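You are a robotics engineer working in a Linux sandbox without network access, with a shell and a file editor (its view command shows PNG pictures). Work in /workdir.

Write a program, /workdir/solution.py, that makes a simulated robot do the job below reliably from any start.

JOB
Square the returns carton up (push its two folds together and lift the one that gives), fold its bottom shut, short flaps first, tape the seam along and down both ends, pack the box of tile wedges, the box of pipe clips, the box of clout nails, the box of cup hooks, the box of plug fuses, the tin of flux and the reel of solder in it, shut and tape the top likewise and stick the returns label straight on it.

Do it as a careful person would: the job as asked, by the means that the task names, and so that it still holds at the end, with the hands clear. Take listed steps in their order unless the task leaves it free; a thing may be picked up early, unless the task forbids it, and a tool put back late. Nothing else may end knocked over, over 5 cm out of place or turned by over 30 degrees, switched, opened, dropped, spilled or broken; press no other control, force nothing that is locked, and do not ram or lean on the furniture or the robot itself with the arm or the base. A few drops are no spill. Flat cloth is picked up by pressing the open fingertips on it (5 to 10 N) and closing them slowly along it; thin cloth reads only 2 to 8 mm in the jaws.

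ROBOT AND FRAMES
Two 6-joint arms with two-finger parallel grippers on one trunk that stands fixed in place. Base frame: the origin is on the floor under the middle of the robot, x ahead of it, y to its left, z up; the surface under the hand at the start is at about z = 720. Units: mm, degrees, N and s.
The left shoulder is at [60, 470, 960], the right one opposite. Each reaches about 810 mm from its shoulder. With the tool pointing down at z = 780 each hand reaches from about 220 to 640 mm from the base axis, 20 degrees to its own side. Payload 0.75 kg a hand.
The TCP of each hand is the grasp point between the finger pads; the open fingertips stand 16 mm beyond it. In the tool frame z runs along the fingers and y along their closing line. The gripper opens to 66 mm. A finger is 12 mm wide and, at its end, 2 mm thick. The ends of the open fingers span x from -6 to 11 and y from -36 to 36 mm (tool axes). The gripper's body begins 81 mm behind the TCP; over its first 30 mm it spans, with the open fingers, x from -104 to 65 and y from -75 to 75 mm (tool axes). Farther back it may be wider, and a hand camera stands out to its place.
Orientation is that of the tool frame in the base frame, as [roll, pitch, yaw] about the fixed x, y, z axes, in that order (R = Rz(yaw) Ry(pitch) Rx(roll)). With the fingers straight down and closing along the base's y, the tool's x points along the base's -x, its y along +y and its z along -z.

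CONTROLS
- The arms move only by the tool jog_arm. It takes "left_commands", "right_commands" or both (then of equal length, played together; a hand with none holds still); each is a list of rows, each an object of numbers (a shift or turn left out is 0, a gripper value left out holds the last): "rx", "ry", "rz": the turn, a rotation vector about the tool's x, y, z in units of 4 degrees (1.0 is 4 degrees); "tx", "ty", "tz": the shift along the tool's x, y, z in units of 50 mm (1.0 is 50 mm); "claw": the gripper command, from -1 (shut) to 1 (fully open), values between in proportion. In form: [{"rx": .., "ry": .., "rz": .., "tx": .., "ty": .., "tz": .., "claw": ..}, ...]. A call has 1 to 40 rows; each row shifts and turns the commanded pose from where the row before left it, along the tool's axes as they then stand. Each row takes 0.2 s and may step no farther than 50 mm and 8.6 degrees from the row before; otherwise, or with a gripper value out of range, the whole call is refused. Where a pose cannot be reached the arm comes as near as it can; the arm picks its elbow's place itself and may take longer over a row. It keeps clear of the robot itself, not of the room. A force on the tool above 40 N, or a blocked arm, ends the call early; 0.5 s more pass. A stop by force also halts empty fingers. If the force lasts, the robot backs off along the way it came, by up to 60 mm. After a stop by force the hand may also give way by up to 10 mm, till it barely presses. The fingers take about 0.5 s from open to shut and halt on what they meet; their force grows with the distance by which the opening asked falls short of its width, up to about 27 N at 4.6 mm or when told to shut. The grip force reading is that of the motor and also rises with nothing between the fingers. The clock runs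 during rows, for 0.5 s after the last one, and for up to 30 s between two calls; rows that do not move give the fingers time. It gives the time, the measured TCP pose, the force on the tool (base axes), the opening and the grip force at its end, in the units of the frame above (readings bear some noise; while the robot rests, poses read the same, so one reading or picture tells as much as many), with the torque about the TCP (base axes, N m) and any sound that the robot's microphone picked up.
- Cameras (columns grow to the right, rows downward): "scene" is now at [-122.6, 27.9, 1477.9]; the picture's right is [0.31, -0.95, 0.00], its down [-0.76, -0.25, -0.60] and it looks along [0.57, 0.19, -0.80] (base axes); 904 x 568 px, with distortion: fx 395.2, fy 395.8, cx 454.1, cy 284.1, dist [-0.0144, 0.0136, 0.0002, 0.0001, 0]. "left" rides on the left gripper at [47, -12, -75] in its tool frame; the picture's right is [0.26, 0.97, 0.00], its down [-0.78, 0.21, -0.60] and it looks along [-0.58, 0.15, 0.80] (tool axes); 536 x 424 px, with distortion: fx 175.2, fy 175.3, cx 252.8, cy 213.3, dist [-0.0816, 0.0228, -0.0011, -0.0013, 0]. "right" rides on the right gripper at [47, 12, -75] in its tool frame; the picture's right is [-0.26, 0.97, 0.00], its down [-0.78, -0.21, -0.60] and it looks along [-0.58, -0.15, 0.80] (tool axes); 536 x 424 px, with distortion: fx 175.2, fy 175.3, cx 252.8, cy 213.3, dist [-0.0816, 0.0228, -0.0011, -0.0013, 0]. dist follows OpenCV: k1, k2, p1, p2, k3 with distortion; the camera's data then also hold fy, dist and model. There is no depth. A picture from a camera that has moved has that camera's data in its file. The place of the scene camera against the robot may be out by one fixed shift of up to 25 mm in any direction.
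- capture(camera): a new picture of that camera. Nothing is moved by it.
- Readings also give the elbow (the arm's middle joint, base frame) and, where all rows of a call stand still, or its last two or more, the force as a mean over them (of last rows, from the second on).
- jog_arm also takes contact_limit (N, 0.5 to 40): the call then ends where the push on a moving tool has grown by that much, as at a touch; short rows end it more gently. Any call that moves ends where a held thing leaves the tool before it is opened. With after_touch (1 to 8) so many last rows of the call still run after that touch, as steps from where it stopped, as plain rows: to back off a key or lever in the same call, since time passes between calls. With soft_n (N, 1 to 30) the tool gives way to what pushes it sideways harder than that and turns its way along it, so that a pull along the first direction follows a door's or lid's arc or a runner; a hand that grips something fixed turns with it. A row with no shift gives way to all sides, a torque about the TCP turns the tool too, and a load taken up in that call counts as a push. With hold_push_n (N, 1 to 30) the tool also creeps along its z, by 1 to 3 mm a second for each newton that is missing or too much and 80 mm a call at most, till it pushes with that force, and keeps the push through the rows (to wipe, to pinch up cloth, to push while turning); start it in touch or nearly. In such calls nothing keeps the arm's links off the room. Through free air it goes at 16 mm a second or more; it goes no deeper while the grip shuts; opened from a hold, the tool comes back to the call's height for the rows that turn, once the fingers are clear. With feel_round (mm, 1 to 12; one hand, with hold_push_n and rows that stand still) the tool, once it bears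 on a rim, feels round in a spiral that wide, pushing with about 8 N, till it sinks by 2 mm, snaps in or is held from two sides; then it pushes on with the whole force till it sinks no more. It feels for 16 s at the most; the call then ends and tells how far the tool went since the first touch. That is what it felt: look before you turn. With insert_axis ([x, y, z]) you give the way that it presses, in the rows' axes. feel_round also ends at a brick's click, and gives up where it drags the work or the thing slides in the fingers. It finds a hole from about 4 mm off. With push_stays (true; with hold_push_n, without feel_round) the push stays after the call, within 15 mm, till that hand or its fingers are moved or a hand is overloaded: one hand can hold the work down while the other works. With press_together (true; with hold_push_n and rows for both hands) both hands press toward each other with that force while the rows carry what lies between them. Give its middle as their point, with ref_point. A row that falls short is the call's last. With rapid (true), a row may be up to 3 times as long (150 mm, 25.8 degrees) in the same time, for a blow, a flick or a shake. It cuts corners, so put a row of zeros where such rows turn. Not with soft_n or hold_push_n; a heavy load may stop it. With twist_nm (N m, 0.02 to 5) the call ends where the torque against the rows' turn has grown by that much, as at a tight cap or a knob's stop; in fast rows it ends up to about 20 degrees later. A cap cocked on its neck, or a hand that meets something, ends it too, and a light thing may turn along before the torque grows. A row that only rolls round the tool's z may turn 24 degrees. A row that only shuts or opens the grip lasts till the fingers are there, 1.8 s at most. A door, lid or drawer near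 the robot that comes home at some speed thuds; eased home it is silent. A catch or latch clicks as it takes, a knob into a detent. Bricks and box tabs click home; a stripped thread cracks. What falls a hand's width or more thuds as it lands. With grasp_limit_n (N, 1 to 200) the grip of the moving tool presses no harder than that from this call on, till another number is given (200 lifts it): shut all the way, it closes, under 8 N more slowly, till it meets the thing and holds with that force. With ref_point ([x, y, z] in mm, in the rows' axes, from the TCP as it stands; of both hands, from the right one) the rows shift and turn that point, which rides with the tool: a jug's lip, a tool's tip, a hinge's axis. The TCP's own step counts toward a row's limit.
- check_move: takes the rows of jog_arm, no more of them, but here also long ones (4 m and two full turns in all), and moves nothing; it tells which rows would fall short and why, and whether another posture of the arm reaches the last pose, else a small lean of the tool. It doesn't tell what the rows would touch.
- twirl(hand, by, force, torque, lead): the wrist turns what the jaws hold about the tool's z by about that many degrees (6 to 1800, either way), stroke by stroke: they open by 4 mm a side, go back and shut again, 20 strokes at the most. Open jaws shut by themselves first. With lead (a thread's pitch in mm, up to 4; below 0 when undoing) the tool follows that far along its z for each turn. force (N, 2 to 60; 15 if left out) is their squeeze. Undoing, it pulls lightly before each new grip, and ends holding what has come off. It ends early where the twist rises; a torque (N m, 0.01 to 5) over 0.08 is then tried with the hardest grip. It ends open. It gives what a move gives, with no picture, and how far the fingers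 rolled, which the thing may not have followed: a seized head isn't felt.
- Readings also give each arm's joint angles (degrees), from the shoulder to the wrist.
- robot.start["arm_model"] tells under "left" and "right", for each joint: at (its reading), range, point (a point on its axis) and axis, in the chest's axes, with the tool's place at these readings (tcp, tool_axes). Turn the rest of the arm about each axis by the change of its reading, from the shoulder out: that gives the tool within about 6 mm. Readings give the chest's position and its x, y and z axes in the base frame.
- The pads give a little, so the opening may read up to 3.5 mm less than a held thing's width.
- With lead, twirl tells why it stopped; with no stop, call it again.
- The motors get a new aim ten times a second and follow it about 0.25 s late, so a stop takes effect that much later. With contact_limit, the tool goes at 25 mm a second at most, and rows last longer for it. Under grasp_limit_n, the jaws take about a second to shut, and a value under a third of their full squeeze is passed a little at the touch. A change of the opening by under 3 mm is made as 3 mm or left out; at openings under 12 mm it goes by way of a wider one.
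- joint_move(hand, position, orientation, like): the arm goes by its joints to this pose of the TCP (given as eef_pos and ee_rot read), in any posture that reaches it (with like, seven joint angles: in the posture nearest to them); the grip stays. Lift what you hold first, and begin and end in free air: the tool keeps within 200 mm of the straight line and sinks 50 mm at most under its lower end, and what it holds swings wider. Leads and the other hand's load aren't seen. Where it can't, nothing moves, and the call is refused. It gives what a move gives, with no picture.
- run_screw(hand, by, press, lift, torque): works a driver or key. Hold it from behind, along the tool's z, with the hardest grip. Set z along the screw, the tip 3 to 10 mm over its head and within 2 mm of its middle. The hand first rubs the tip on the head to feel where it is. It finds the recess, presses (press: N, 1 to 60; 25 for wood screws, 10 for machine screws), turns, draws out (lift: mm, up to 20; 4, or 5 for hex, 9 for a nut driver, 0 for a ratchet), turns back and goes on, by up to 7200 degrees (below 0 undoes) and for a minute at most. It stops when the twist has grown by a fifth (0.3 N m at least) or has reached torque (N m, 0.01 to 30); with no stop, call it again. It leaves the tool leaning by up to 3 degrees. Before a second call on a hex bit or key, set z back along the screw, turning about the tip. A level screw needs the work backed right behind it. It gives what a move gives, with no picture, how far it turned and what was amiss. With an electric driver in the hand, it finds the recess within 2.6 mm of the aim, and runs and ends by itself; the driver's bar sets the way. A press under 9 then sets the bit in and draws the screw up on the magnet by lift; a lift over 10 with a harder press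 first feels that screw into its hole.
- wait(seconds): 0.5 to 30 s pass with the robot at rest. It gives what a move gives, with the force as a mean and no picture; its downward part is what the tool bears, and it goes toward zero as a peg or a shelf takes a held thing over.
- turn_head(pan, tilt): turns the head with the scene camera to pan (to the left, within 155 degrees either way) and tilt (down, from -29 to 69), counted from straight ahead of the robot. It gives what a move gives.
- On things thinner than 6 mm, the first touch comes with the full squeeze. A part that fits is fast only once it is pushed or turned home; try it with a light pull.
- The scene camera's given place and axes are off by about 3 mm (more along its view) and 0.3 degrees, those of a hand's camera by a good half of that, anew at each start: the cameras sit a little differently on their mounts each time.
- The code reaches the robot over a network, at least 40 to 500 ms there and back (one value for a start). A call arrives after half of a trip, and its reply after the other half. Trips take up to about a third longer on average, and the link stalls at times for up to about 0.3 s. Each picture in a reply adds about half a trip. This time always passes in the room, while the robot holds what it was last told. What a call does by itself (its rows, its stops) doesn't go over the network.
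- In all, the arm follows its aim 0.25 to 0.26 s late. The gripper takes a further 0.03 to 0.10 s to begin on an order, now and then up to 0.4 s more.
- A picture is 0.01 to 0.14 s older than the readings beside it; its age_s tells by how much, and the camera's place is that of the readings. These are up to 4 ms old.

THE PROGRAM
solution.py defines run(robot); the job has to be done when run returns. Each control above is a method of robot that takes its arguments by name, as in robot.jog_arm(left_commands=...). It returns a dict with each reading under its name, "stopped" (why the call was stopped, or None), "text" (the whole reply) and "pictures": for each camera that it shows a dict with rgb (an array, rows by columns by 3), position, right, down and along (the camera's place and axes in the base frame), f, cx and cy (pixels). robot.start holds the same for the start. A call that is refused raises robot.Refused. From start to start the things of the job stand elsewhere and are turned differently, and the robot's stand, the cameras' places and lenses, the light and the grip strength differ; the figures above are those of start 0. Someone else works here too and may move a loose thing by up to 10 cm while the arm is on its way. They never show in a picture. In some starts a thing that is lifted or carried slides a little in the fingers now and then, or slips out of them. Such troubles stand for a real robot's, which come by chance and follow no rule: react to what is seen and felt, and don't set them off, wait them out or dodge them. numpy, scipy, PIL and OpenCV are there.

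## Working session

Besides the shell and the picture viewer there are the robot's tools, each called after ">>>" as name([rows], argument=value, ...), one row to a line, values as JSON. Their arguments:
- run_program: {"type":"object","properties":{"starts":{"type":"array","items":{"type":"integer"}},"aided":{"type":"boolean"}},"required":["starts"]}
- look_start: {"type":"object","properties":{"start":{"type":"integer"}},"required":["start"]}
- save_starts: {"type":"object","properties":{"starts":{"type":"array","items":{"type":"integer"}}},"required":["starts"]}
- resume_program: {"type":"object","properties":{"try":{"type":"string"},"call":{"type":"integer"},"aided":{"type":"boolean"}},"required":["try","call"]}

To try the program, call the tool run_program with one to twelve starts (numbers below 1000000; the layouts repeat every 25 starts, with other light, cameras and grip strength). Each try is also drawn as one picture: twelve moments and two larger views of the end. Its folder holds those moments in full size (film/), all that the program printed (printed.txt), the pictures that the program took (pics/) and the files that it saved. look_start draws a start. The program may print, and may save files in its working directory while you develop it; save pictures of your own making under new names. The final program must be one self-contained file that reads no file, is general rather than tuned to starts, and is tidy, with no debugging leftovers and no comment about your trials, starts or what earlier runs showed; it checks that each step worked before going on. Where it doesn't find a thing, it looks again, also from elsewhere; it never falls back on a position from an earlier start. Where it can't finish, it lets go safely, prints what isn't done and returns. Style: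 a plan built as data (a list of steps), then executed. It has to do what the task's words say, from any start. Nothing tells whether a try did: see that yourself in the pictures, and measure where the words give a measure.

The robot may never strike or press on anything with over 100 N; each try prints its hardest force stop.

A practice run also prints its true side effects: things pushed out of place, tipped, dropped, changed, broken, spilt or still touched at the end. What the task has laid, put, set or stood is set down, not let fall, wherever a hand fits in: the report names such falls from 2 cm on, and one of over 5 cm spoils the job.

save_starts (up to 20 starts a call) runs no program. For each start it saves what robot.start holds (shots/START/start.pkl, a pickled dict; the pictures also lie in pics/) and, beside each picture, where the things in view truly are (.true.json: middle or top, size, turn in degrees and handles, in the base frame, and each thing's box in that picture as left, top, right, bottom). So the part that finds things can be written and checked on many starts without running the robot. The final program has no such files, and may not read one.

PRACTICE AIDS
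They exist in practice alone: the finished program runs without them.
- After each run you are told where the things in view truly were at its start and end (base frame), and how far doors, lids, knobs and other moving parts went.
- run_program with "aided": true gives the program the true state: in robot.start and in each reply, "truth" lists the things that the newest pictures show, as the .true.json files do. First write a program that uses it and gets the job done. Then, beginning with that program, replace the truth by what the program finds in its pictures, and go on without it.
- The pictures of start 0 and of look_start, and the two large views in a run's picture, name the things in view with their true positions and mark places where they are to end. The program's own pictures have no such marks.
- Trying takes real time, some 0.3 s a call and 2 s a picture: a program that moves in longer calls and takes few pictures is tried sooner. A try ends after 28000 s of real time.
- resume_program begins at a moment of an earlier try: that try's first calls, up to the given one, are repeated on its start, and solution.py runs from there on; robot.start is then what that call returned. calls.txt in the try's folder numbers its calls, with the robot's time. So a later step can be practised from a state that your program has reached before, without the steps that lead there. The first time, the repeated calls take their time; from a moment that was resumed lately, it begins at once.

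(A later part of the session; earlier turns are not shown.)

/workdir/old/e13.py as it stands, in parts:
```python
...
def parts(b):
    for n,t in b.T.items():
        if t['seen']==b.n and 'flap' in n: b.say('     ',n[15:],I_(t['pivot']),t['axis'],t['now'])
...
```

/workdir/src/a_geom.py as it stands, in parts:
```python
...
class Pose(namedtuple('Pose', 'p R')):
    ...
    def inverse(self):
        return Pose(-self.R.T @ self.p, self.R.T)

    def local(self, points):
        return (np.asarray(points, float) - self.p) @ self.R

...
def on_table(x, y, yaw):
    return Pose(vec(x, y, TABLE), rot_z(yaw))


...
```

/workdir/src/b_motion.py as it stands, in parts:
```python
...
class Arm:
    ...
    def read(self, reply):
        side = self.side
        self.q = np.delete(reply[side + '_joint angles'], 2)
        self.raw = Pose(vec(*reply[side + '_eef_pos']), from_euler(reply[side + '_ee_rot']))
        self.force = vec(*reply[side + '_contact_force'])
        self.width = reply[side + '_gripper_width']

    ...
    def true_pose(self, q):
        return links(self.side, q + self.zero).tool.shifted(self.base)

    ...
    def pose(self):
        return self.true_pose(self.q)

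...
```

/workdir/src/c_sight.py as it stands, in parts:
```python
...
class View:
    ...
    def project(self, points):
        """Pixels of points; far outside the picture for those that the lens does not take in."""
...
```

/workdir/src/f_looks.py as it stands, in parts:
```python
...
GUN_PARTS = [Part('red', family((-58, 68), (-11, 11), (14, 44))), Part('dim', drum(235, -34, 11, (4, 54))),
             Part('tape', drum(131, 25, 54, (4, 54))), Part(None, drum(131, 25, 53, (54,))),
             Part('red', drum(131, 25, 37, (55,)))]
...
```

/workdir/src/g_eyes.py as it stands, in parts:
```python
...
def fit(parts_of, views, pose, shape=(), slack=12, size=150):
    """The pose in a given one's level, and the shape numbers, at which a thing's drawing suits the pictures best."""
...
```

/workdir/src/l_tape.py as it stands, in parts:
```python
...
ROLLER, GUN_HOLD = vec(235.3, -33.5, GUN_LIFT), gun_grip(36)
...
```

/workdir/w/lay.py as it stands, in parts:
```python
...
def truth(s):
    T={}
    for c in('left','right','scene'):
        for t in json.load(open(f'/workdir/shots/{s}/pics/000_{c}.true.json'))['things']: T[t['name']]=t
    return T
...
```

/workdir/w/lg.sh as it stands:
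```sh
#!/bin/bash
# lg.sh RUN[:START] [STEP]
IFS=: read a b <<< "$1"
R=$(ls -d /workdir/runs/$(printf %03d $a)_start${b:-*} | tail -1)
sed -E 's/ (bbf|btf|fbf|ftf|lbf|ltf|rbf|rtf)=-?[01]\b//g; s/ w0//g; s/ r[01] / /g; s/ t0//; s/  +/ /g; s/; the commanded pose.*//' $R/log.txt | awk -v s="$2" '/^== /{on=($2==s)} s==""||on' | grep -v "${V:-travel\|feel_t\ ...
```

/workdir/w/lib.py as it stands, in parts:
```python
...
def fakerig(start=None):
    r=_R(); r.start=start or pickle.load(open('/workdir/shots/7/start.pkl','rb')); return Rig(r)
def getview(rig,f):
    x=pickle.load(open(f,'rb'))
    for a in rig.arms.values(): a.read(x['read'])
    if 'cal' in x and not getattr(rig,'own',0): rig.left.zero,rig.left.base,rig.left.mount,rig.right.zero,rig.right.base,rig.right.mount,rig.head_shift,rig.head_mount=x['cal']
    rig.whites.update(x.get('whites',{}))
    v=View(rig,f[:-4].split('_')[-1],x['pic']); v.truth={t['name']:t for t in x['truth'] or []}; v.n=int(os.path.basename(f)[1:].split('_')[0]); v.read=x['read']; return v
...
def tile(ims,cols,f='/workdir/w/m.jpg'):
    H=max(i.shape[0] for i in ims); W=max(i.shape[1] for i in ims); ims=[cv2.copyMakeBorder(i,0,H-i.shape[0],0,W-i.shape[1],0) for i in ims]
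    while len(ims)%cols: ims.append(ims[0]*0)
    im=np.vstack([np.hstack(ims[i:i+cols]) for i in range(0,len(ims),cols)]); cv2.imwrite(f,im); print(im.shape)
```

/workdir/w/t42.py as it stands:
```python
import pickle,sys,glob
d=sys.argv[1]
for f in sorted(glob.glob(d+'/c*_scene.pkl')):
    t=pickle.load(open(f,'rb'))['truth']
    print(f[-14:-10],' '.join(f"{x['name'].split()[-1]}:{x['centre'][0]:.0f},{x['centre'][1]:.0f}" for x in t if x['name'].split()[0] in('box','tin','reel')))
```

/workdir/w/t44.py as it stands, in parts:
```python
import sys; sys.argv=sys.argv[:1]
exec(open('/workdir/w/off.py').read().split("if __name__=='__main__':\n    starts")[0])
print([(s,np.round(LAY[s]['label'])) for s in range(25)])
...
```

```bash
cd /workdir; grep -h "hand sees tape gun" runs/09[5]*/log.txt runs/085*/log.txt | awk '{print $5,$6,$7,$8,$10}' | tr '\n' ';'; cat w/lib.py | head -40; cat src/g_eyes.py; grep -n "GUN_PARTS" -B3 -A8 src/f_looks.py
```

```text
q0.59 330,-547,24 -> 334,-546,24 2,2,1;q0.64 330,-547,24 -> 332,-544,22 4,2,1;q0.58 381,-528,18 -> 384,-526,19 3,1,1;q0.59 381,-528,18 -> 390,-526,17 6,1,0;q0.59 343,-526,15 -> 351,-523,15 4,1,0;q0.60 330,-448,5 -> 338,-447,6 6,1,1;q0.60 330,-448,5 -> 330,-446,6 3,0,1;q0.61 349,-350,-6 -> 359,-350,-6 8,-2,1;q0.61 342,-346,-8 -> 353,-347,-7 9,-2,1;q0.49 382,-554,-4 -> 392,-555,-4 9,-1,0;q0.45 398,-587,-1 -> 405,-591,1 5,-2,1;q0.55 376,-570,1 -> 381,-568,2 -5,-1,1;q0.56 516,-441,-4 -> 524,-442,-4 14,1,1;q0.61 461,-508,3 -> 465,-506,4 9,-2,1;q0.41 387,-397,6 -> 404,-392,6 22,6,1;q0.38 414,-384,3 -> 428,-382,2 20,5,0;q0.38 440,-372,-1 -> 453,-372,-1 20,4,1;q0.35 464,-360,-5 -> 477,-361,-4 19,3,2;q0.45 387,-397,6 -> 409,-393,7 26,7,1;q0.53 250,-433,15 -> 253,-429,16 3,1,1;q0.57 250,-433,15 -> 256,-432,14 6,1,0;q0.62 453,-458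,9 -> 460,-455,11 11,4,1;q0.62 453,-458,9 -> 454,-456,9 10,3,1;q0.56 364,-446,18 -> 373,-443,19 6,4,1;q0.54 372,-442,17 -> 376,-442,18 0,2,0;q0.50 364,-446,18 -> 369,-442,17 1,2,1;q0.62 336,-420,27 -> 342,-416,28 1,4,1;q0.63 331,-412,26 -> 336,-408,26 0,3,1;q0.56 374,-516,8 -> 383,-516,9 8,2,1;q0.54 366,-515,6 -> 374,-515,7 6,3,1;q0.54 328,-549,6 -> 332,-546,6 0,2,1;q0.59 300,-479,9 -> 310,-477,9 12,3,0;q0.56 300,-479,9 -> 307,-474,10 11,3,1;q0.58 300,-479,9 -> 307,-478,9 12,3,0;q0.55 300,-479,9 -> 303,-477,10 9,2,1;q0.63 253,-523,3 -> 269,-519,3 12,2,1;q0.61 247,-531,4 -> 262,-530,4 11,3,0;q0.69 244,-521,3 -> 262,-520,4 13,2,1;q0.60 240,-520,3 -> 254,-520,3 10,2,0;import glob,pickle,sys,os
for f in sorted(glob.glob('/workdir/src/[a-z]_*.py')): exec(compile(open(f).read(),f,'exec'))
np.set_printoptions(linewidth=200,suppress=True,precision=2)
def rundir(run): return run if isinstance(run,str) else sorted(glob.glob(f'/workdir/runs/{int(run):03d}_*'))[-1]
def recs(run):
    f=open(rundir(run)+'/rec.pk','rb')
    while True:
        try: yield pickle.load(f)
        except EOFError: return
class _R: pass
def fakerig(start=None):
    r=_R(); r.start=start or pickle.load(open('/workdir/shots/7/start.pkl','rb')); return Rig(r)
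def getview(rig,f):
    x=pickle.load(open(f,'rb'))
    for a in rig.arms.values(): a.read(x['read'])
    if 'cal' in x and not getattr(rig,'own',0): rig.left.zero,rig.left.base,rig.left.mount,rig.right.zero,rig.right.base,rig.right.mount,rig.head_shift,rig.head_mount=x['cal']
    rig.whites.update(x.get('whites',{}))
    v=View(rig,f[:-4].split('_')[-1],x['pic']); v.truth={t['name']:t for t in x['truth'] or []}; v.n=int(os.path.basename(f)[1:].split('_')[0]); v.read=x['read']; return v
def getviews(rig,run,pat='*'): return [getview(rig,f) for f in sorted(glob.glob(f'{rundir(run)}/c{pat}.pkl'))]
def tile(ims,cols,f='/workdir/w/m.jpg'):
    H=max(i.shape[0] for i in ims); W=max(i.shape[1] for i in ims); ims=[cv2.copyMakeBorder(i,0,H-i.shape[0],0,W-i.shape[1],0) for i in ims]
    while len(ims)%cols: ims.append(ims[0]*0)
    im=np.vstack([np.hstack(ims[i:i+cols]) for i in range(0,len(ims),cols)]); cv2.imwrite(f,im); print(im.shape)


# ---------------------------------------------------------------- finding things

TABLE_GRID = grid(vec(300, -420, TABLE), np.arange(0, 750, 8)[:, None] * Y, np.arange(0, 380, 8)[:, None] * X)


def table_colour(views):
    colours = np.concatenate([sample(view.rgb, view.project(TABLE_GRID)).reshape(-1, 3) for view in views]).astype(float)
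    grey = colours[colours.max(1) < 1.4 * colours.min(1)]
    return np.median(grey[grey[:, 1] > 0.55 * np.percentile(grey[:, 1], 90)], 0)


def unhidden(view):
    """Which pixels of a picture show neither the arms nor the robot's slab."""
    height, width = view.rgb.shape[:2]
    ground = view.on_level(np.mgrid[2:width:4, 2:height:4].T, SLAB.pose.p[2] + SLAB.half[2])
    free = (ground[..., 0] > SLAB.pose.p[0] + SLAB.half[0] + 4) | (view.pose.p[0] > 175)
    free = cv2.resize(free.astype(np.uint8), (width, height), interpolation=cv2.INTER_NEAREST)
    for side, (centres, radii) in view.arms.items():
        local = view.pose.local(centres)
        sizes = view.matrix[0, 0] * (radii + 4) * np.linalg.norm(local, axis=1) / np.maximum(local[:, 2], 1) ** 2
        some = slice(2 * len(FINGER) if side == view.camera else None)
        for pixel, size in zip(view.project(centres)[some], sizes[some]):
            if pixel[0] > -999 and size < 200:
                cv2.circle(free, pixel.round().astype(int).tolist(), round(size), 0, -1)
    if view.camera in SIDES:
        free[int(0.8 * height):] = 0
    return free


class Samples:
    """The colours that a picture shows at some points."""

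    def __init__(self, view, points):
        pixels = view.project(points)
        self.seen = sample(view.free, pixels, cv2.INTER_NEAREST).astype(np.float32)
        if view.screen:
            self.seen[screens(view.screen, view.pose.p, points)] = 0
        red, green, blue = np.moveaxis(np.log((sample(view.rgb, pixels) + np.float32(4)) / np.float32(view.white + 4)), -1, 0)
        self.red, self.blue, self.light = red - green, blue - green, (red + green + blue) / 3

    def unshaded(self, size):
        """A grid of samples with their brightness taken against the bare table, in squares of so many of them."""
        plain = (self.seen > 0) & (np.hypot(self.red, self.blue) < 0.25)
        if size < len(plain):
            coarse = np.where(plain, self.light, -1)[::4, ::4]
            table = cv2.resize(ndimage.percentile_filter(coarse, 85, size // 4), plain.shape[::-1])
        else:
            table = np.percentile(self.light[plain], 70) if plain.mean() > 0.05 else 0
        self.light -= np.clip(table, -1, 0.3)
        return self

    def likeness(self, name):
        paint = PAINTS[name]
        strength = (self.red * paint.red + self.blue * paint.blue) / (paint.red ** 2 + paint.blue ** 2 + 1e-9)
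        strength = np.clip(strength, paint.weakest, paint.strongest)
        spread = 0.07 + 0.15 * np.hypot(self.red, self.blue) + 0.04 * np.maximum(-self.light, 0)
        off = np.hypot(self.red - strength * paint.red, self.blue - strength * paint.blue) / spread
        shade = (self.light - np.clip(self.light, paint.darkest, paint.lightest)) / 0.2
        return np.exp(-off ** 2 - shade ** 2)

    def evidence(self, name):
        """From 1 where the paint shows to -1 where something else does; 0 where nothing can be told."""
        if name is None:
            return 0 * self.seen
        if name in PAINTS:
            return self.seen * (2 * self.likeness(name) - 1)
        middle, span = SHADES[name]
        shade = (self.light - middle) / span
        if name == 'dark':
            shade = np.minimum(shade, 3.5 - 10 * np.hypot(self.red, self.blue))
        return self.seen * np.clip(shade, -1, 1)


class Patch:
    """A picture redrawn as seen straight toward a spot, to hold drawings of a thing against."""

    def __init__(self, view, centre, radius, size):
        self.pose = Pose(view.pose.p, frame(centre - view.pose.p, x=view.pose.R[:, 0] + 0.01))
        depth = norm(centre - view.pose.p)
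        span = min(radius / depth, 1.4)
        ticks = np.linspace(-span, span, size)[:, None] * depth
        self.samples = Samples(view, grid(centre, ticks * self.pose.R[:, 0], ticks * self.pose.R[:, 1])).unshaded(size)
        self.size, self.scale = size, (size - 1) / 2 / span
        self.names, self.maps = [None], self.samples.evidence(None).reshape(1, -1)

    def draw(self, parts, pose):
        canvas, eye = np.zeros((self.size, self.size), np.uint8), pose.local(self.pose.p)
        local = (self.pose.inverse() @ pose) @ np.concatenate([part.points for part in parts])
        pixels = (16 * (self.scale * local[:, :2] / np.maximum(local[:, 2:], 10) + (self.size - 1) / 2)).astype(np.int32)
        for paint, points, facing in parts:
            outline, pixels = pixels[:len(points)], pixels[len(points):]
            if paint not in self.names:
                self.names.append(paint)
                self.maps = np.vstack([self.maps, self.samples.evidence(paint).ravel()])
            if facing is None or (eye - points[0]) @ facing > 0:
                cv2.fillConvexPoly(canvas, cv2.convexHull(outline), self.names.index(paint), shift=4)
        return canvas.ravel()

    def judge(self, parts, pose):
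        """The evidence for a drawing, and how many of its pixels are in view, paint by paint."""
        canvas = self.draw(parts, pose)
        inside = np.flatnonzero(canvas)
        paints = canvas[inside]
        return np.array([np.bincount(paints, weights, len(self.names))[1:]
                         for weights in (self.maps[paints, inside], self.samples.seen.ravel()[inside], None)])


Fit = namedtuple('Fit', 'pose shape quality merit seen weight')


def patches_for(parts, views, pose, slack, size):
    """Patches that take in a thing, and the thing's radius."""
    points = pose @ np.concatenate([part.points for part in parts])
    centre = (points.min(0) + points.max(0)) / 2
    radius = np.linalg.norm(points - centre, axis=1).max()
    return [Patch(view, centre, 1.1 * radius + 2 * slack, size) for view in views], radius


def verdict(patches, parts, pose, shape=()):
    """How well a drawing suits some patches: its quality goes by the worst paint and its merit by all of them.

    A paint that hardly shows counts for little, and the quality allows for those that show in patches only."""
    evidence, seen, total = np.array([patch.judge(parts, pose) for patch in patches]).swapaxes(0, 1)
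    doubt = 0.04 * seen.sum() + 1
    marks = (evidence.sum(0) + doubt / 2) / (seen.sum(0) + doubt)
    return Fit(pose, tuple(shape), (marks + 0.45 * np.isin(patches[0].names[1:], PATCHY)).min(), marks.mean() + marks.min(),
               (seen.sum(1) / (total.sum(1) + 1)).max(), evidence.sum(1) @ [patch.scale ** -2 for patch in patches])


def fit(parts_of, views, pose, shape=(), slack=12, size=150):
    """The pose in a given one's level, and the shape numbers, at which a thing's drawing suits the pictures best."""
    patches, radius = patches_for(parts_of(*shape), views, pose, slack, size)

    def misfit(x):
        return -sum(patch.judge(parts_of(*x[3:]), pose @ slid(*x[:3]))[0].sum() for patch in patches)

    x = vec(0, 0, 0, *shape)
    for step in (slack, slack / 3):
        simplex = x + step * np.vstack([0 * x, np.diag([1, 1, 60 / radius] + [0.5] * len(shape))])
        x = optimize.minimize(misfit, x, method='Nelder-Mead', options={'initial_simplex': simplex, 'xatol': 0.25, 'fatol': 1e9}).x
    return verdict(patches, parts_of(*x[3:]), pose @ slid(*x[:3]), x[3:])


def top_view(parts):
    """Spots of a thing as seen from above, and of the table round it: paint, x, y and height."""
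    tops = [(part, cv2.convexHull(part.points[:, :2].astype(np.float32))) for part in parts
            if part.facing is None or part.facing[2] > 0]
    points = np.concatenate([part.points for part in parts])[:, :2]
    low, high = points.min(0), points.max(0)
    pitch = math.sqrt(np.prod(high - low) / 70)
    spots = []
    for x, y in itertools.product(*(np.linspace(a - 1.5 * pitch, b + 1.5 * pitch, round((b - a) / pitch) + 4)
                                    for a, b in zip(low, high))):
        depths = [cv2.pointPolygonTest(hull, (x, y), True) for _, hull in tops]
        over = [part for (part, _), depth in zip(tops, depths) if depth >= 0]
        if over and over[-1].paint:
            spots.append((over[-1].paint, x, y, over[-1].points[:, 2].max()))
        elif not over and -2 * pitch < max(depths) < -0.9 * pitch:
            spots.append(('table', x, y, 0))
    return spots


def search(parts, views, low, high, yaws, count):
    """The poses between two corners of the table at which a thing's top fits the pictures best."""
    spots, cell = top_view(parts), 4
    border = math.ceil(max(math.hypot(x, y) for _, x, y, _ in spots) / cell)
    rows, columns = (math.ceil((b - a) / cell) for a, b in zip(low, high))
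    plane = grid(vec(*low, TABLE), cell * np.arange(-border, columns + border)[:, None] * Y,
                 cell * np.arange(-border, rows + border)[:, None] * X)
    maps = {}
    for height in {spot[3] for spot in spots}:
        samples = [Samples(view, plane + height * Z).unshaded(36) for view in views]
        for paint in {spot[0] for spot in spots if spot[3] == height}:
            mean = sum(s.evidence(paint) for s in samples) / (0.5 + sum(s.seen for s in samples))
            maps[paint, height] = cv2.blur(mean, (2, 2)) * (0.25 if paint == 'table' else 1)
    scores = np.zeros((len(yaws), rows, columns), np.float32)
    for score, yaw in zip(scores, yaws):
        for paint, x, y, height in spots:
            i, j = border + np.round(rot_z(yaw)[:2, :2] @ (x, y) / cell).astype(int)
            score += maps[paint, height][i:i + rows, j:j + columns]
    best = scores.max(0)
    peaks = sorted(np.argwhere(best == ndimage.maximum_filter(best, 9)).tolist(), key=lambda at: -best[at[0], at[1]])
    return [on_table(low[0] + cell * i, low[1] + cell * j, yaws[scores[:, i, j].argmax()]) for i, j in peaks[:count]]


def best_views(views, point, count):
    """The pictures that show a point most closely."""
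    def detail(view):
        around = point + family((-25, 25), (-25, 25), (0,))
        steep = -unit(point - view.pose.p)[2]
        return Samples(view, around).seen.mean() ** 2 * steep * view.matrix[0, 0] / norm(point - view.pose.p)

    return sorted(views, key=detail)[-count:]
61-
62-# The gun lies on its side; its axes start on the table under the handle, with x toward the nose.
63-GUN_LIFT = 29.0
64:GUN_PARTS = [Part('red', family((-58, 68), (-11, 11), (14, 44))), Part('dim', drum(235, -34, 11, (4, 54))),
65-             Part('tape', drum(131, 25, 54, (4, 54))), Part(None, drum(131, 25, 53, (54,))),
66-             Part('red', drum(131, 25, 37, (55,)))]
67-# The label's axes start under its middle, with x toward the feeder that it stands out from.
68-LABEL_LIFT = 75.0
69-LABEL_PARTS = [Part('dark', family((-25, 83), (-59, 59), (0, LABEL_LIFT - 1))), Part('pale', plate(114, 76, LABEL_LIFT), Z),
70-               Part(None, plate(100, 64, LABEL_LIFT), Z)]
71-
72-
```

```bash
cd /workdir; export OMP_NUM_THREADS=1 OPENBLAS_NUM_THREADS=1; cat > w/t45.py <<'E'
exec(open('/workdir/w/lib.py').read())
rig=fakerig()
def outline(im,v,parts,pose,col):
    for p in parts:
        px=v.project(pose@p.points)
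        cv2.polylines(im,[cv2.convexHull(np.int32(px*2))],True,col,1)
ims=[]
for d,n in (('095_start143',None),('095_start145',None)):
    L=open(f'/workdir/runs/{d}/log.txt').read().split('\n'); k=[i for i,l in enumerate(L) if 'hand sees tape gun' in l][0]
    n=int(L[k-1].strip()[1:].split('r')[0])
    v=getview(rig,f'/workdir/runs/{d}/c{n:03d}_right.pkl'); t=v.truth['red tape gun']; P=on_table(*t['handles'][0][:2],t['yaw']); print(t)
    f=fit(lambda:GUN_PARTS,[v],P,slack=6,size=150); print(P.p,f.pose.p,f.quality)
    im=cv2.resize(v.rgb[...,::-1],None,fx=2,fy=2); outline(im,v,GUN_PARTS,P,(0,255,0)); outline(im,v,GUN_PARTS,f.pose,(255,255,0)); ims.append(im[:760,200:850])
tile(ims,2)
E
python3 w/t45.py
```

```text
{'name': 'red tape gun', 'centre': [474.0, -373.0, 749.0], 'size': [307.0, 125.0, 58.0], 'yaw': 5.0, 'tilt': 0, 'foot_top_z': [720.0, 778.0], 'handles': [[382.0, -398.0, 749.0]]}
[ 382. -398.  720.] [ 395.34 -393.24  720.  ] 0.26682020545979956
{'name': 'red tape gun', 'centre': [538.0, -426.0, 749.0], 'size': [307.0, 125.0, 58.0], 'yaw': 10.0, 'tilt': 0, 'foot_top_z': [720.0, 778.0], 'handles': [[449.0, -459.0, 749.0]]}
[ 449. -459.  720.] [ 460.46 -454.92  720.  ] 0.6085223948564272
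(760, 1300, 3)
```

View /workdir/w/m.jpg

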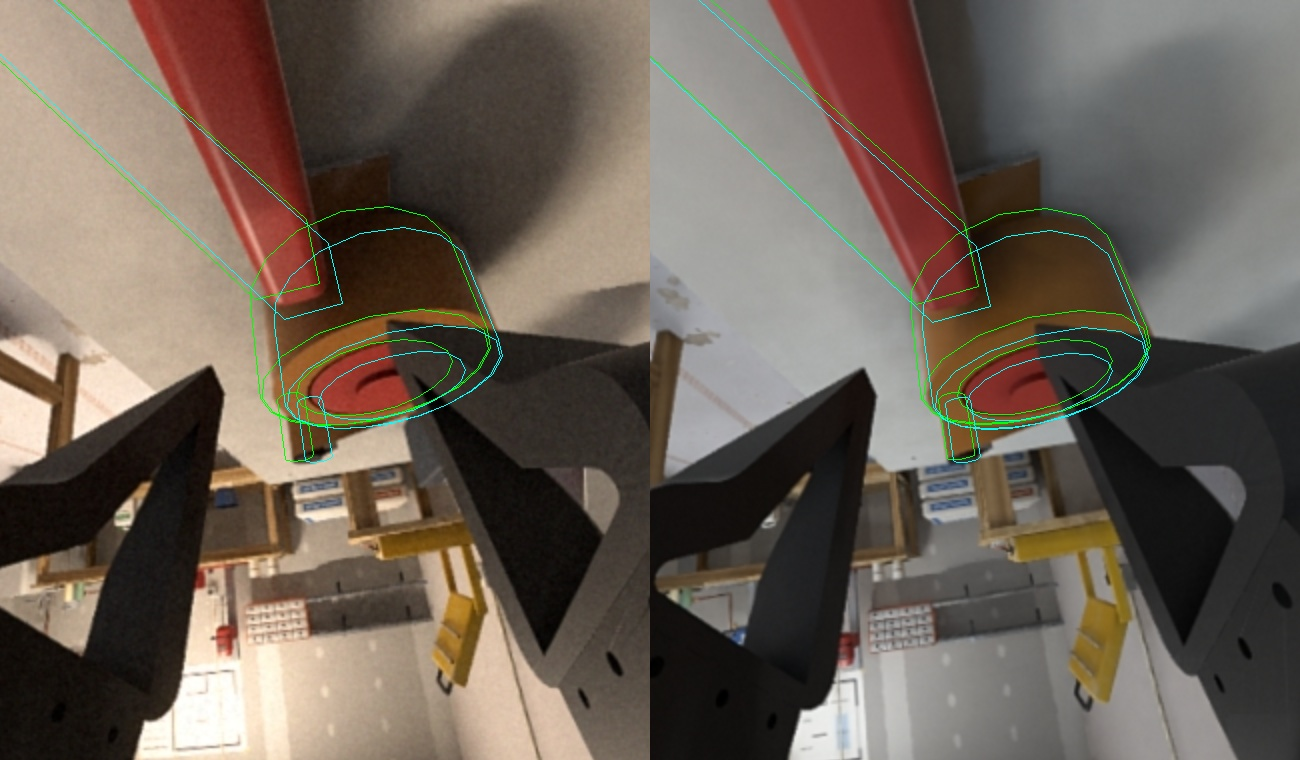

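```bash
cd /workdir; export OMP_NUM_THREADS=1 OPENBLAS_NUM_THREADS=1; cat > w/t46.py <<'E'
exec(open('/workdir/w/lib.py').read())
import re
rig=fakerig()
def outline(im,v,parts,pose,col):
    for p in parts[1:]:
        px=v.project(pose@p.points)
        cv2.polylines(im,[cv2.convexHull(np.int32(px))],True,col,1)
def held_views(d):
    L=open(f'/workdir/runs/{d}/log.txt').read().split('\n'); out=[]; st=0
    for i,l in enumerate(L):
        if l.startswith('=='): st=l.split()[1]
        m=re.match(r'\s+\[(\d+)r\]',l)
        if m and st in('6','17') and 'hand sees' not in L[i+1]: out.append(int(m.group(1)))
    return [getview(rig,f'/workdir/runs/{d}/c{n:03d}_right.pkl') for n in out]
if __name__=='__main__':
  ims=[]
  for d in ('095_start145','095_start137','095_start138'):
    for v in held_views(d)[:4]:
        tool=rig.right.true_pose(np.delete(v.read['right_joint angles'],2))
        P=tool@GUN_HOLD.inverse()
        im=v.rgb[...,::-1].copy(); outline(im,v,GUN_PARTS,P,(0,255,0)); cv2.putText(im,f'{d[-3:]} {v.n}',(110,20),0,.6,(0,255,255)); ims.append(im[:330,100:420])
        t=v.truth.get('red tape gun'); print(d,v.n,t and np.round(P.local(t['handles'][0])),t and np.round(P.local(t['centre'])),t and t['tilt'])
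  tile(ims,4)
E
python3 w/t46.py
```

```text
095_start145 146 [-12.   0.  25.] [81. 17. 27.] 1
095_start145 149 [-10.  -3.  27.] [83. 15. 28.] 90
095_start145 159 [-12.  -1.  28.] [81. 15. 28.] 90
095_start145 315 [-9. -0. 26.] [85. 18. 26.] 3
095_start137 163 [-7.  2. 26.] [85. 19. 26.] 3
095_start137 167 [-12.  -1.  26.] [81. 21. 24.] 91
095_start137 177 [-8.  3. 26.] [85. 18. 26.] 90
095_start137 198 [-6.  1. 26.] [87. 18. 25.] 2
095_start138 151 [-8.  1. 25.] [85. 19. 27.] 1
095_start138 167 [-4.  1. 27.] [89. 19. 26.] 3
095_start138 171 [-4. -4. 24.] [90. 14. 23.] 90
(990, 1280, 3)
```

View /workdir/w/m.jpg

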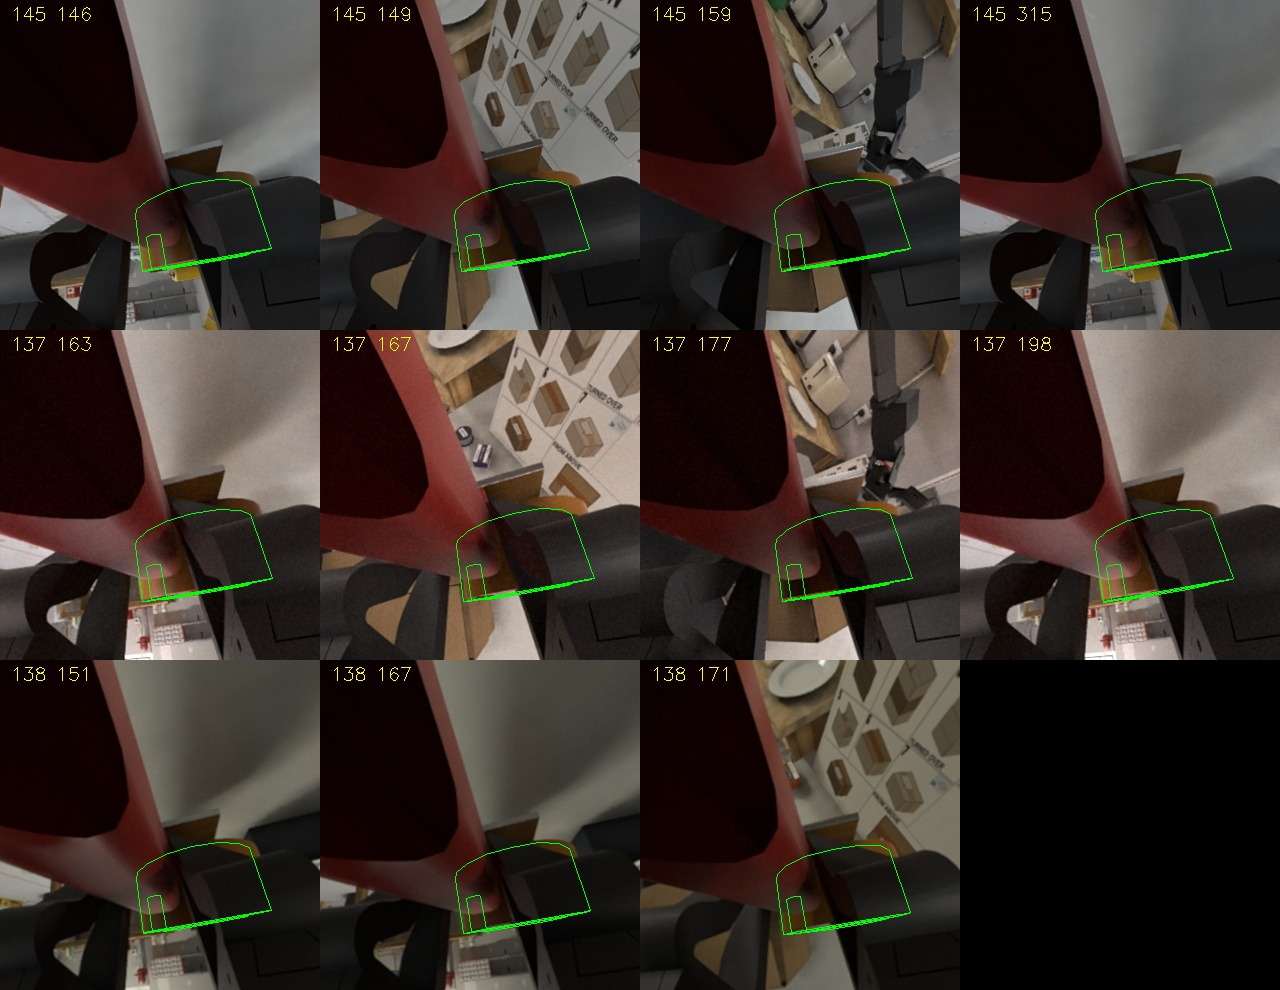

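```bash
cd /workdir; w/lg.sh 95:137 6 | head -24 | cut -c1-150; echo; w/lg.sh 95:138 6 | sed -n '4,40p' | cut -c1-170; echo; w/lg.sh 95:144 1 | grep -B6 -A4 TROUBLE | cut -c1-200; grep -h "meet the robot" runs/*/log.txt | sort | uniq -c | sort -rn | head -5
```

```text
== 6 tape the bottom n=152 t=457 cpu=53
 [153s] C 414,6,856 y160 t90 bbf=53 bw=91 lbf=88 lw=89
 carton 380,-76,160 -> 380,-76,160 q0.86
156 tape L 279,-39,925 e 0,0,3 F 0,0,20 w66
 hand sees tape gun q0.61 349,-350,-6 -> 359,-350,-6 err 8,-2,1
160 take_gun R 413,-357,742 e 2,-2,2 F -5,-3,13 w49
162 take_gun R 410,-356,809 e 0,-1,-1 F 3,1,-7 w22
166 tape R 539,-120,1034 e -4,5,-4 r2 F 10,2,-4 w22
169 tape R 343,-54,1070 e -4,1,-7 r2 F -2,-2,0 w22 heard:rip heard:rip, rip
170 tape L 279,-41,926 e 0,-1,3 F 1,-1,8 w66
171 tape L 278,-38,962 e -1,1,0 F -1,-1,-3 w66
172 tape L 275,38,972 e 0,1,-1 F 1,-4,-1
174 tape L 426,-9,927 e 0,-1,4 F 2,-1,20
176 tape R 129,27,1009 e 9,-2,-2 F -4,3,-1 w22 heard:rip, rip, rip, snap, rip heard:rip
179 tape R 161,14,1123 e 0,1,0 F 0,1,-8 w23 heard:rip, snap
180 tape L 427,-8,961 e 2,0,1 F 1,-1,-2
183 put_back R 400,-355,744 e 1,0,4 F -3,-2,3 w22
184 put_back R 401,-355,744 e 2,0,4 F 0,-1,4 w22
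186 put_back R 389,-355,818 e -1,-1,1 F 2,2,-2 w50
 [188s] C 415,8,856 y160 t90 bbf=90 bw=91 lbf=90 lw=89
 carton 380,-76,160 -> 381,-75,160 q0.90
 cover 0.84
!! tape the bottom: the tape does not cover the seam
 [189s] C 415,8,856 y160 t90 bbf=90 bw=91 lbf=90 lw=89

144 tape L 277,-37,925 e -2,0,3 F 0,-2,19 w66
 hand sees tape gun q0.49 382,-554,-4 -> 392,-555,-4 err 9,-1,0
148 take_gun R 445,-561,743 e 2,-3,2 F -5,1,11 w50
150 take_gun R 442,-560,808 e 0,-2,-2 F 3,-2,-7 w22
 TROUBLE stopped in row 6 (right hand): the held thing left the tool
!! tape the bottom: stopped in row 6 (right hand): the held thing left the tool
 [158s] C 406,18,856 y163 t90 bbf=53 bw=92 lbf=89
 carton 381,-67,163 -> 379,-67,164 q0.84
 find tape gun 1 398,-587,-1 q0.27 err -2,2,-1
160 tape L 275,-40,938 e -1,-4,16 r2 F -1,-1,8 w66
 hand sees tape gun q0.45 398,-587,-1 -> 405,-591,1 err 5,-2,1
164 take_gun R 457,-591,742 e 2,-1,2 F -6,1,8 w50
166 take_gun R 455,-590,807 e -1,0,-3 F 3,0,-6 w22
170 tape R 533,-94,1033 e -11,12,-4 r3 F 9,3,-5 w22
173 tape R 351,-50,1069 e 6,-3,-8 r3 F 1,-4,-2 w22
!! tape the bottom: the tape has not caught on the carton
178 put_back R 437,-558,743 e 4,-1,3 F -2,0,2 w22
179 put_back R 437,-558,743 e 4,-1,3 F -4,1,4 w22
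181 put_back R 424,-557,816 e 0,0,-1 F 3,-1,-3 w50
 [183s] C 326,55,856 y168 t90 bbf=53 bw=88
 carton 379,-67,164 -> 309,-32,167 q0.85
 carton 379,-67,164 -> 309,-32,167 q0.85
 carton 379,-67,164 -> 308,-32,167 q0.86
 carton 379,-67,164 -> 308,-32,167 q0.85
 carton 379,-67,164 -> 307,-32,167 q0.85
 TROUBLE an arm fell short at row 24 (row 24: the arm would meet the robot's body; short by 9.0 mm and 3.0 degrees)
!! tape the bottom: an arm fell short at row 24 (row 24: the arm would meet the robot's body; short by 9.0 mm and 3.0 degrees)
 [190s] C 326,55,856 y168 t90 bbf=53 bw=88
 carton 307,-32,167 -> 308,-32,167 q0.85
 TROUBLE an arm fell short at row 24 (row 24: the arm would meet the robot's body; short by 6.0 mm and 2.0 degrees)
!! tape the bottom: an arm fell short at row 24 (row 24: the arm would meet the robot's body; short by 6.0 mm and 2.0 degrees)
 TROUBLE an arm fell short at row 1 (row 1: the arm would meet the robot's body; short by 7.0 mm and 2.0 degrees)
 TROUBLE an arm fell short at row 6 (row 6: the arm would meet the robot's body; short by 8.0 mm and 2.0 degrees)
 TROUBLE an arm fell short at row 2 (row 2: the arm would meet the robot's body; short by 7.0 mm and 2.0 degrees)
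 [201s] C 326,55,856 y168 t90 bbf=53 bw=88
 carton 308,-32,167 -> 308,-32,167 q0.85
 TROUBLE an arm fell short at row 24 (row 24: the arm would meet the robot's body; short by 8.0 mm and 2.0 degrees)

75 convey L 319,244,745 e 0,1,0 F 0,1,1 w61
77 convey L 318,244,833 e -1,1,-2 F 1,0,-3 w44
79 convey L 281,251,745 e 0,0,0 F 0,1,6 w44
81 convey L 279,253,833 e -1,1,-2 F 0,1,-2 w53
 [83s] C 273,-42,722 y-73 bw=178
 carton 273,-44,17 -> 273,-44,17 0 q0.94
 TROUBLE an arm fell short at row 24 (row 24: the arm would meet the robot's body; short by 5.0 mm and 0.0 degrees)
86 drag R 238,119,754 e 0,0,0 F 3,5,2 SHORT row 24short by 5.0 mm and 0.0 degrees)
!! clear the working room: an arm fell short at row 24 (row 24: the arm would meet the robot's body; short by 5.0 mm and 0.0 degrees)
 [90s] C 273,-42,722 y-73 bw=178
 carton 273,-44,17 -> 272,-43,17 1 q0.94
      3    TROUBLE an arm fell short at row 1 (row 1: the arm would meet the robot's body; short by 7.0 mm and 2.0 degrees)
      1 !! tape the bottom: an arm fell short at row 24 (row 24: the arm would meet the robot's body; short by 9.0 mm and 3.0 degrees)
      1 !! tape the bottom: an arm fell short at row 24 (row 24: the arm would meet the robot's body; short by 8.0 mm and 2.0 degrees)
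      1 !! tape the bottom: an arm fell short at row 24 (row 24: the arm would meet the robot's body; short by 6.0 mm and 2.0 degrees)
      1 !! clear the working room: an arm fell short at row 24 (row 24: the arm would meet the robot's body; short by 5.0 mm and 0.0 degrees)
```

```bash
cd /workdir; w/lg.sh 95:141 8 | head -42 | cut -c1-150; python3 w/t42.py runs/095_start141 | uniq -f1 | tail -8; echo; w/lg.sh 95:142 14 | head -30 | cut -c1-150; echo;  w/lg.sh 95:128 10 | cut -c1-150
```

```text
== 8 pack the box of tile wedges n=197 t=656 cpu=57
 [198s] C 460,97,772 y-30 t90
 carton 421,19,151 -> 421,19,151 q0.91
 hand sees box of tile wedges q0.52 484,387,-11 -> 485,388,-11 err 2,1,0
201 convey L 475,392,749 e -5,2,-2 F -1,1,2 w66
203 convey L 481,390,843 e 2,0,2 F 0,0,-4 w48
205 convey L 447,-33,769 e -1,0,2 F -4,4,2 w48
207 convey L 440,-27,963 e 1,1,-1 F 1,-1,-2 w58
 [209s] C 460,97,772 y-30 t90
 carton 421,19,151 -> 421,19,151 q0.91
!! pack the box of tile wedges: the box of tile wedges still lies on the table
 [210s] C 460,97,772 y-30 t90
 carton 421,19,151 -> 421,19,151 q0.90
 find box of tile wedges 1 False 
 hand sees box of tile wedges q0.50 583,368,-87 -> 448,481,0 
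!! pack the box of tile wedges: the box of tile wedges is not where it was
 [215s] C 460,97,772 y-30 t90
 carton 421,19,151 -> 421,19,151 q0.90
 find box of tile wedges 1 False 
 find box of tile wedges 2 False 
 find box of tile wedges 7 547,353,97 q0.04 err 97,398,-57
!! pack the box of tile wedges: no hand can bring the box of tile wedges into the carton
 [237s] C 460,97,772 y-30 t90
 carton 421,19,151 -> 421,19,151 q0.90
 find box of tile wedges 1 False 
 find box of tile wedges 2 False 
 find box of tile wedges 7 277,-121,80 q0.12 err -173,-76,-74
 find box of tile wedges 1 344,-33,164 q0.50 err -106,12,10
 hand sees box of tile wedges q0.50 277,-121,80 -> 344,-33,164 err -106,12,10
!! pack the box of tile wedges: the box of tile wedges is not where it was
 [262s] C 460,97,772 y-30 t90
 carton 421,19,151 -> 421,19,151 q0.90
 find box of tile wedges 1 False 
 find box of tile wedges 2 False 
 find box of tile wedges 7 False 
!! pack the box of tile wedges: the box of tile wedges is nowhere to be seen
 [284s] C 460,97,772 y-30 t90
 carton 421,19,151 -> 421,19,151 q0.90
 find box of tile wedges 1 False 
 find box of tile wedges 2 False 
 find box of tile wedges 7 False 
!! pack the box of tile wedges: the box of tile wedges is nowhere to be seen
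c006 wedges:465,189 clips:465,290 nails:584,360 hooks:390,379 fuses:669,128 flux:565,212 solder:665,318
c070 wedges:483,387 clips:465,290 nails:584,360 hooks:390,379 fuses:669,128 flux:565,212 solder:665,318
c075 wedges:483,387 clips:465,290 nails:584,360 hooks:390,379 fuses:629,270 flux:565,212 solder:665,318
c209 wedges:450,-45 clips:465,290 nails:584,360 hooks:390,379 fuses:629,270 flux:565,212 solder:665,318

== 14 pack the reel of solder n=264 t=797 cpu=59
 [265s] C 399,75,772 y-24 t90
 carton 371,-6,156 -> 371,-6,156 q0.73
 hand sees reel of solder q0.90 668,188,88 -> 668,189,87 err 5,-2,0
269 convey L 659,193,740 e -3,-1,-3 F -6,2,2 w66
!! pack the reel of solder: the grip has missed the reel of solder
 [273s] C 399,75,772 y-24 t90
 carton 371,-6,156 -> 371,-6,156 q0.74
 find reel of solder 1 705,169,74 q0.68 err 5,-3,0
 hand sees reel of solder q0.96 705,169,74 -> 705,171,76 err 5,-1,0
277 convey L 693,173,740 e -2,-1,0 F -8,3,5 w66
!! pack the reel of solder: the grip has missed the reel of solder
 [281s] C 399,75,772 y-24 t90
 carton 371,-6,156 -> 371,-6,156 q0.73
 find reel of solder 1 730,161,71 q0.72 err 5,-3,0
!! pack the reel of solder: no hand can bring the reel of solder into the carton
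 [282s] C 399,75,772 y-24 t90
 carton 371,-6,156 -> 371,-6,156 q0.74
!! pack the reel of solder: no hand can bring the reel of solder into the carton
 [283s] C 399,75,772 y-24 t90
 carton 371,-6,156 -> 371,-6,156 q0.74
!! pack the reel of solder: no hand can bring the reel of solder into the carton
 [284s] C 399,75,772 y-24 t90
 carton 371,-6,156 -> 371,-6,156 q0.74
!! pack the reel of solder: no hand can bring the reel of solder into the carton
 [285s] C 399,75,772 y-24 t90
 carton 371,-6,156 -> 371,-6,156 q0.74
!! pack the reel of solder: no hand can bring the reel of solder into the carton
 [286s] C 399,75,772 y-24 t90
 carton 371,-6,156 -> 371,-6,156 q0.73

== 10 pack the box of clout nails n=251 t=849 cpu=64
 [252s] C 383,46,772 y-21 t90 bw=92
 carton 356,-36,159 -> 356,-36,160 q0.72
 carton 356,-36,159 -> 356,-36,160 q0.72
 carton 356,-36,159 -> 356,-36,159 q0.72
 carton 356,-36,159 -> 356,-36,160 q0.71
 carton 356,-36,159 -> 356,-37,160 q0.72
 hand sees box of clout nails q0.71 424,308,18 -> 423,307,17 err 2,-2,-1
256 convey L 422,307,746 e -1,0,-2 F 0,0,0 w61
258 convey L 422,307,834 e -1,0,-4 F 0,0,-6 w44
 TROUBLE stopped in row 6 (left hand): the held thing left the tool
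!! pack the box of clout nails: stopped in row 6 (left hand): the held thing left the tool
 [263s] C 383,46,772 y-21 t90 bw=92
 carton 356,-37,160 -> 356,-36,160 q0.72
 find box of clout nails 1 471,254,-1 q0.76 err 4,-2,-1
 hand sees box of clout nails q0.70 471,254,-1 -> 470,253,0 err 3,-3,0
267 convey L 471,254,748 e 1,1,0 F 1,-1,2 w61
269 convey L 470,254,834 e 0,1,-4 F 0,0,-6 w44
271 convey L 328,-74,772 e -8,-10,10 F -4,6,10 w44
!! pack the box of clout nails: the box of clout nails has not got to its place
274 put_back L 477,253,757 e 7,0,9 F 3,1,12 w45
275 put_back L 478,254,755 e 8,1,7 F 3,-1,10 w45
277 put_back L 473,255,826 e 3,2,-2 F 0,0,-3 w66
 [279s] C 392,40,772 y-20 t90 bw=92
 carton 356,-36,160 -> 366,-44,160 q0.73
282 slide L 392,104,801 e 0,0,-2 F 5,-3,-3 w66 R 297,-154,796 e -1,1,-5 F 1,1,-3 w66
 [285s] C 394,50,772 y-20 t90 bw=92
 carton 345,-25,160 -> 369,-34,160 q0.75
 carton 345,-25,160 -> 369,-34,161 q0.75
 carton 345,-25,160 -> 369,-34,161 q0.76
 carton 345,-25,160 -> 321,-26,165 q0.52
 carton 345,-25,160 -> 370,-34,160 q0.77
 hand sees box of clout nails q0.71 478,253,-1 -> 476,253,0 err 1,-2,1
289 convey L 476,253,747 e 0,1,-1 F 0,-1,2 w60
291 convey L 478,253,834 e 2,0,-4 F 2,0,-4 w44
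293 convey L 349,-63,761 e -1,-2,-1 F -5,6,-2 w44
295 convey L 330,-55,957 e 1,-1,-2 F 1,-1,-3 w53
 [297s] C 394,50,772 y-20 t90
 carton 369,-34,161 -> 369,-34,161 q0.73
```

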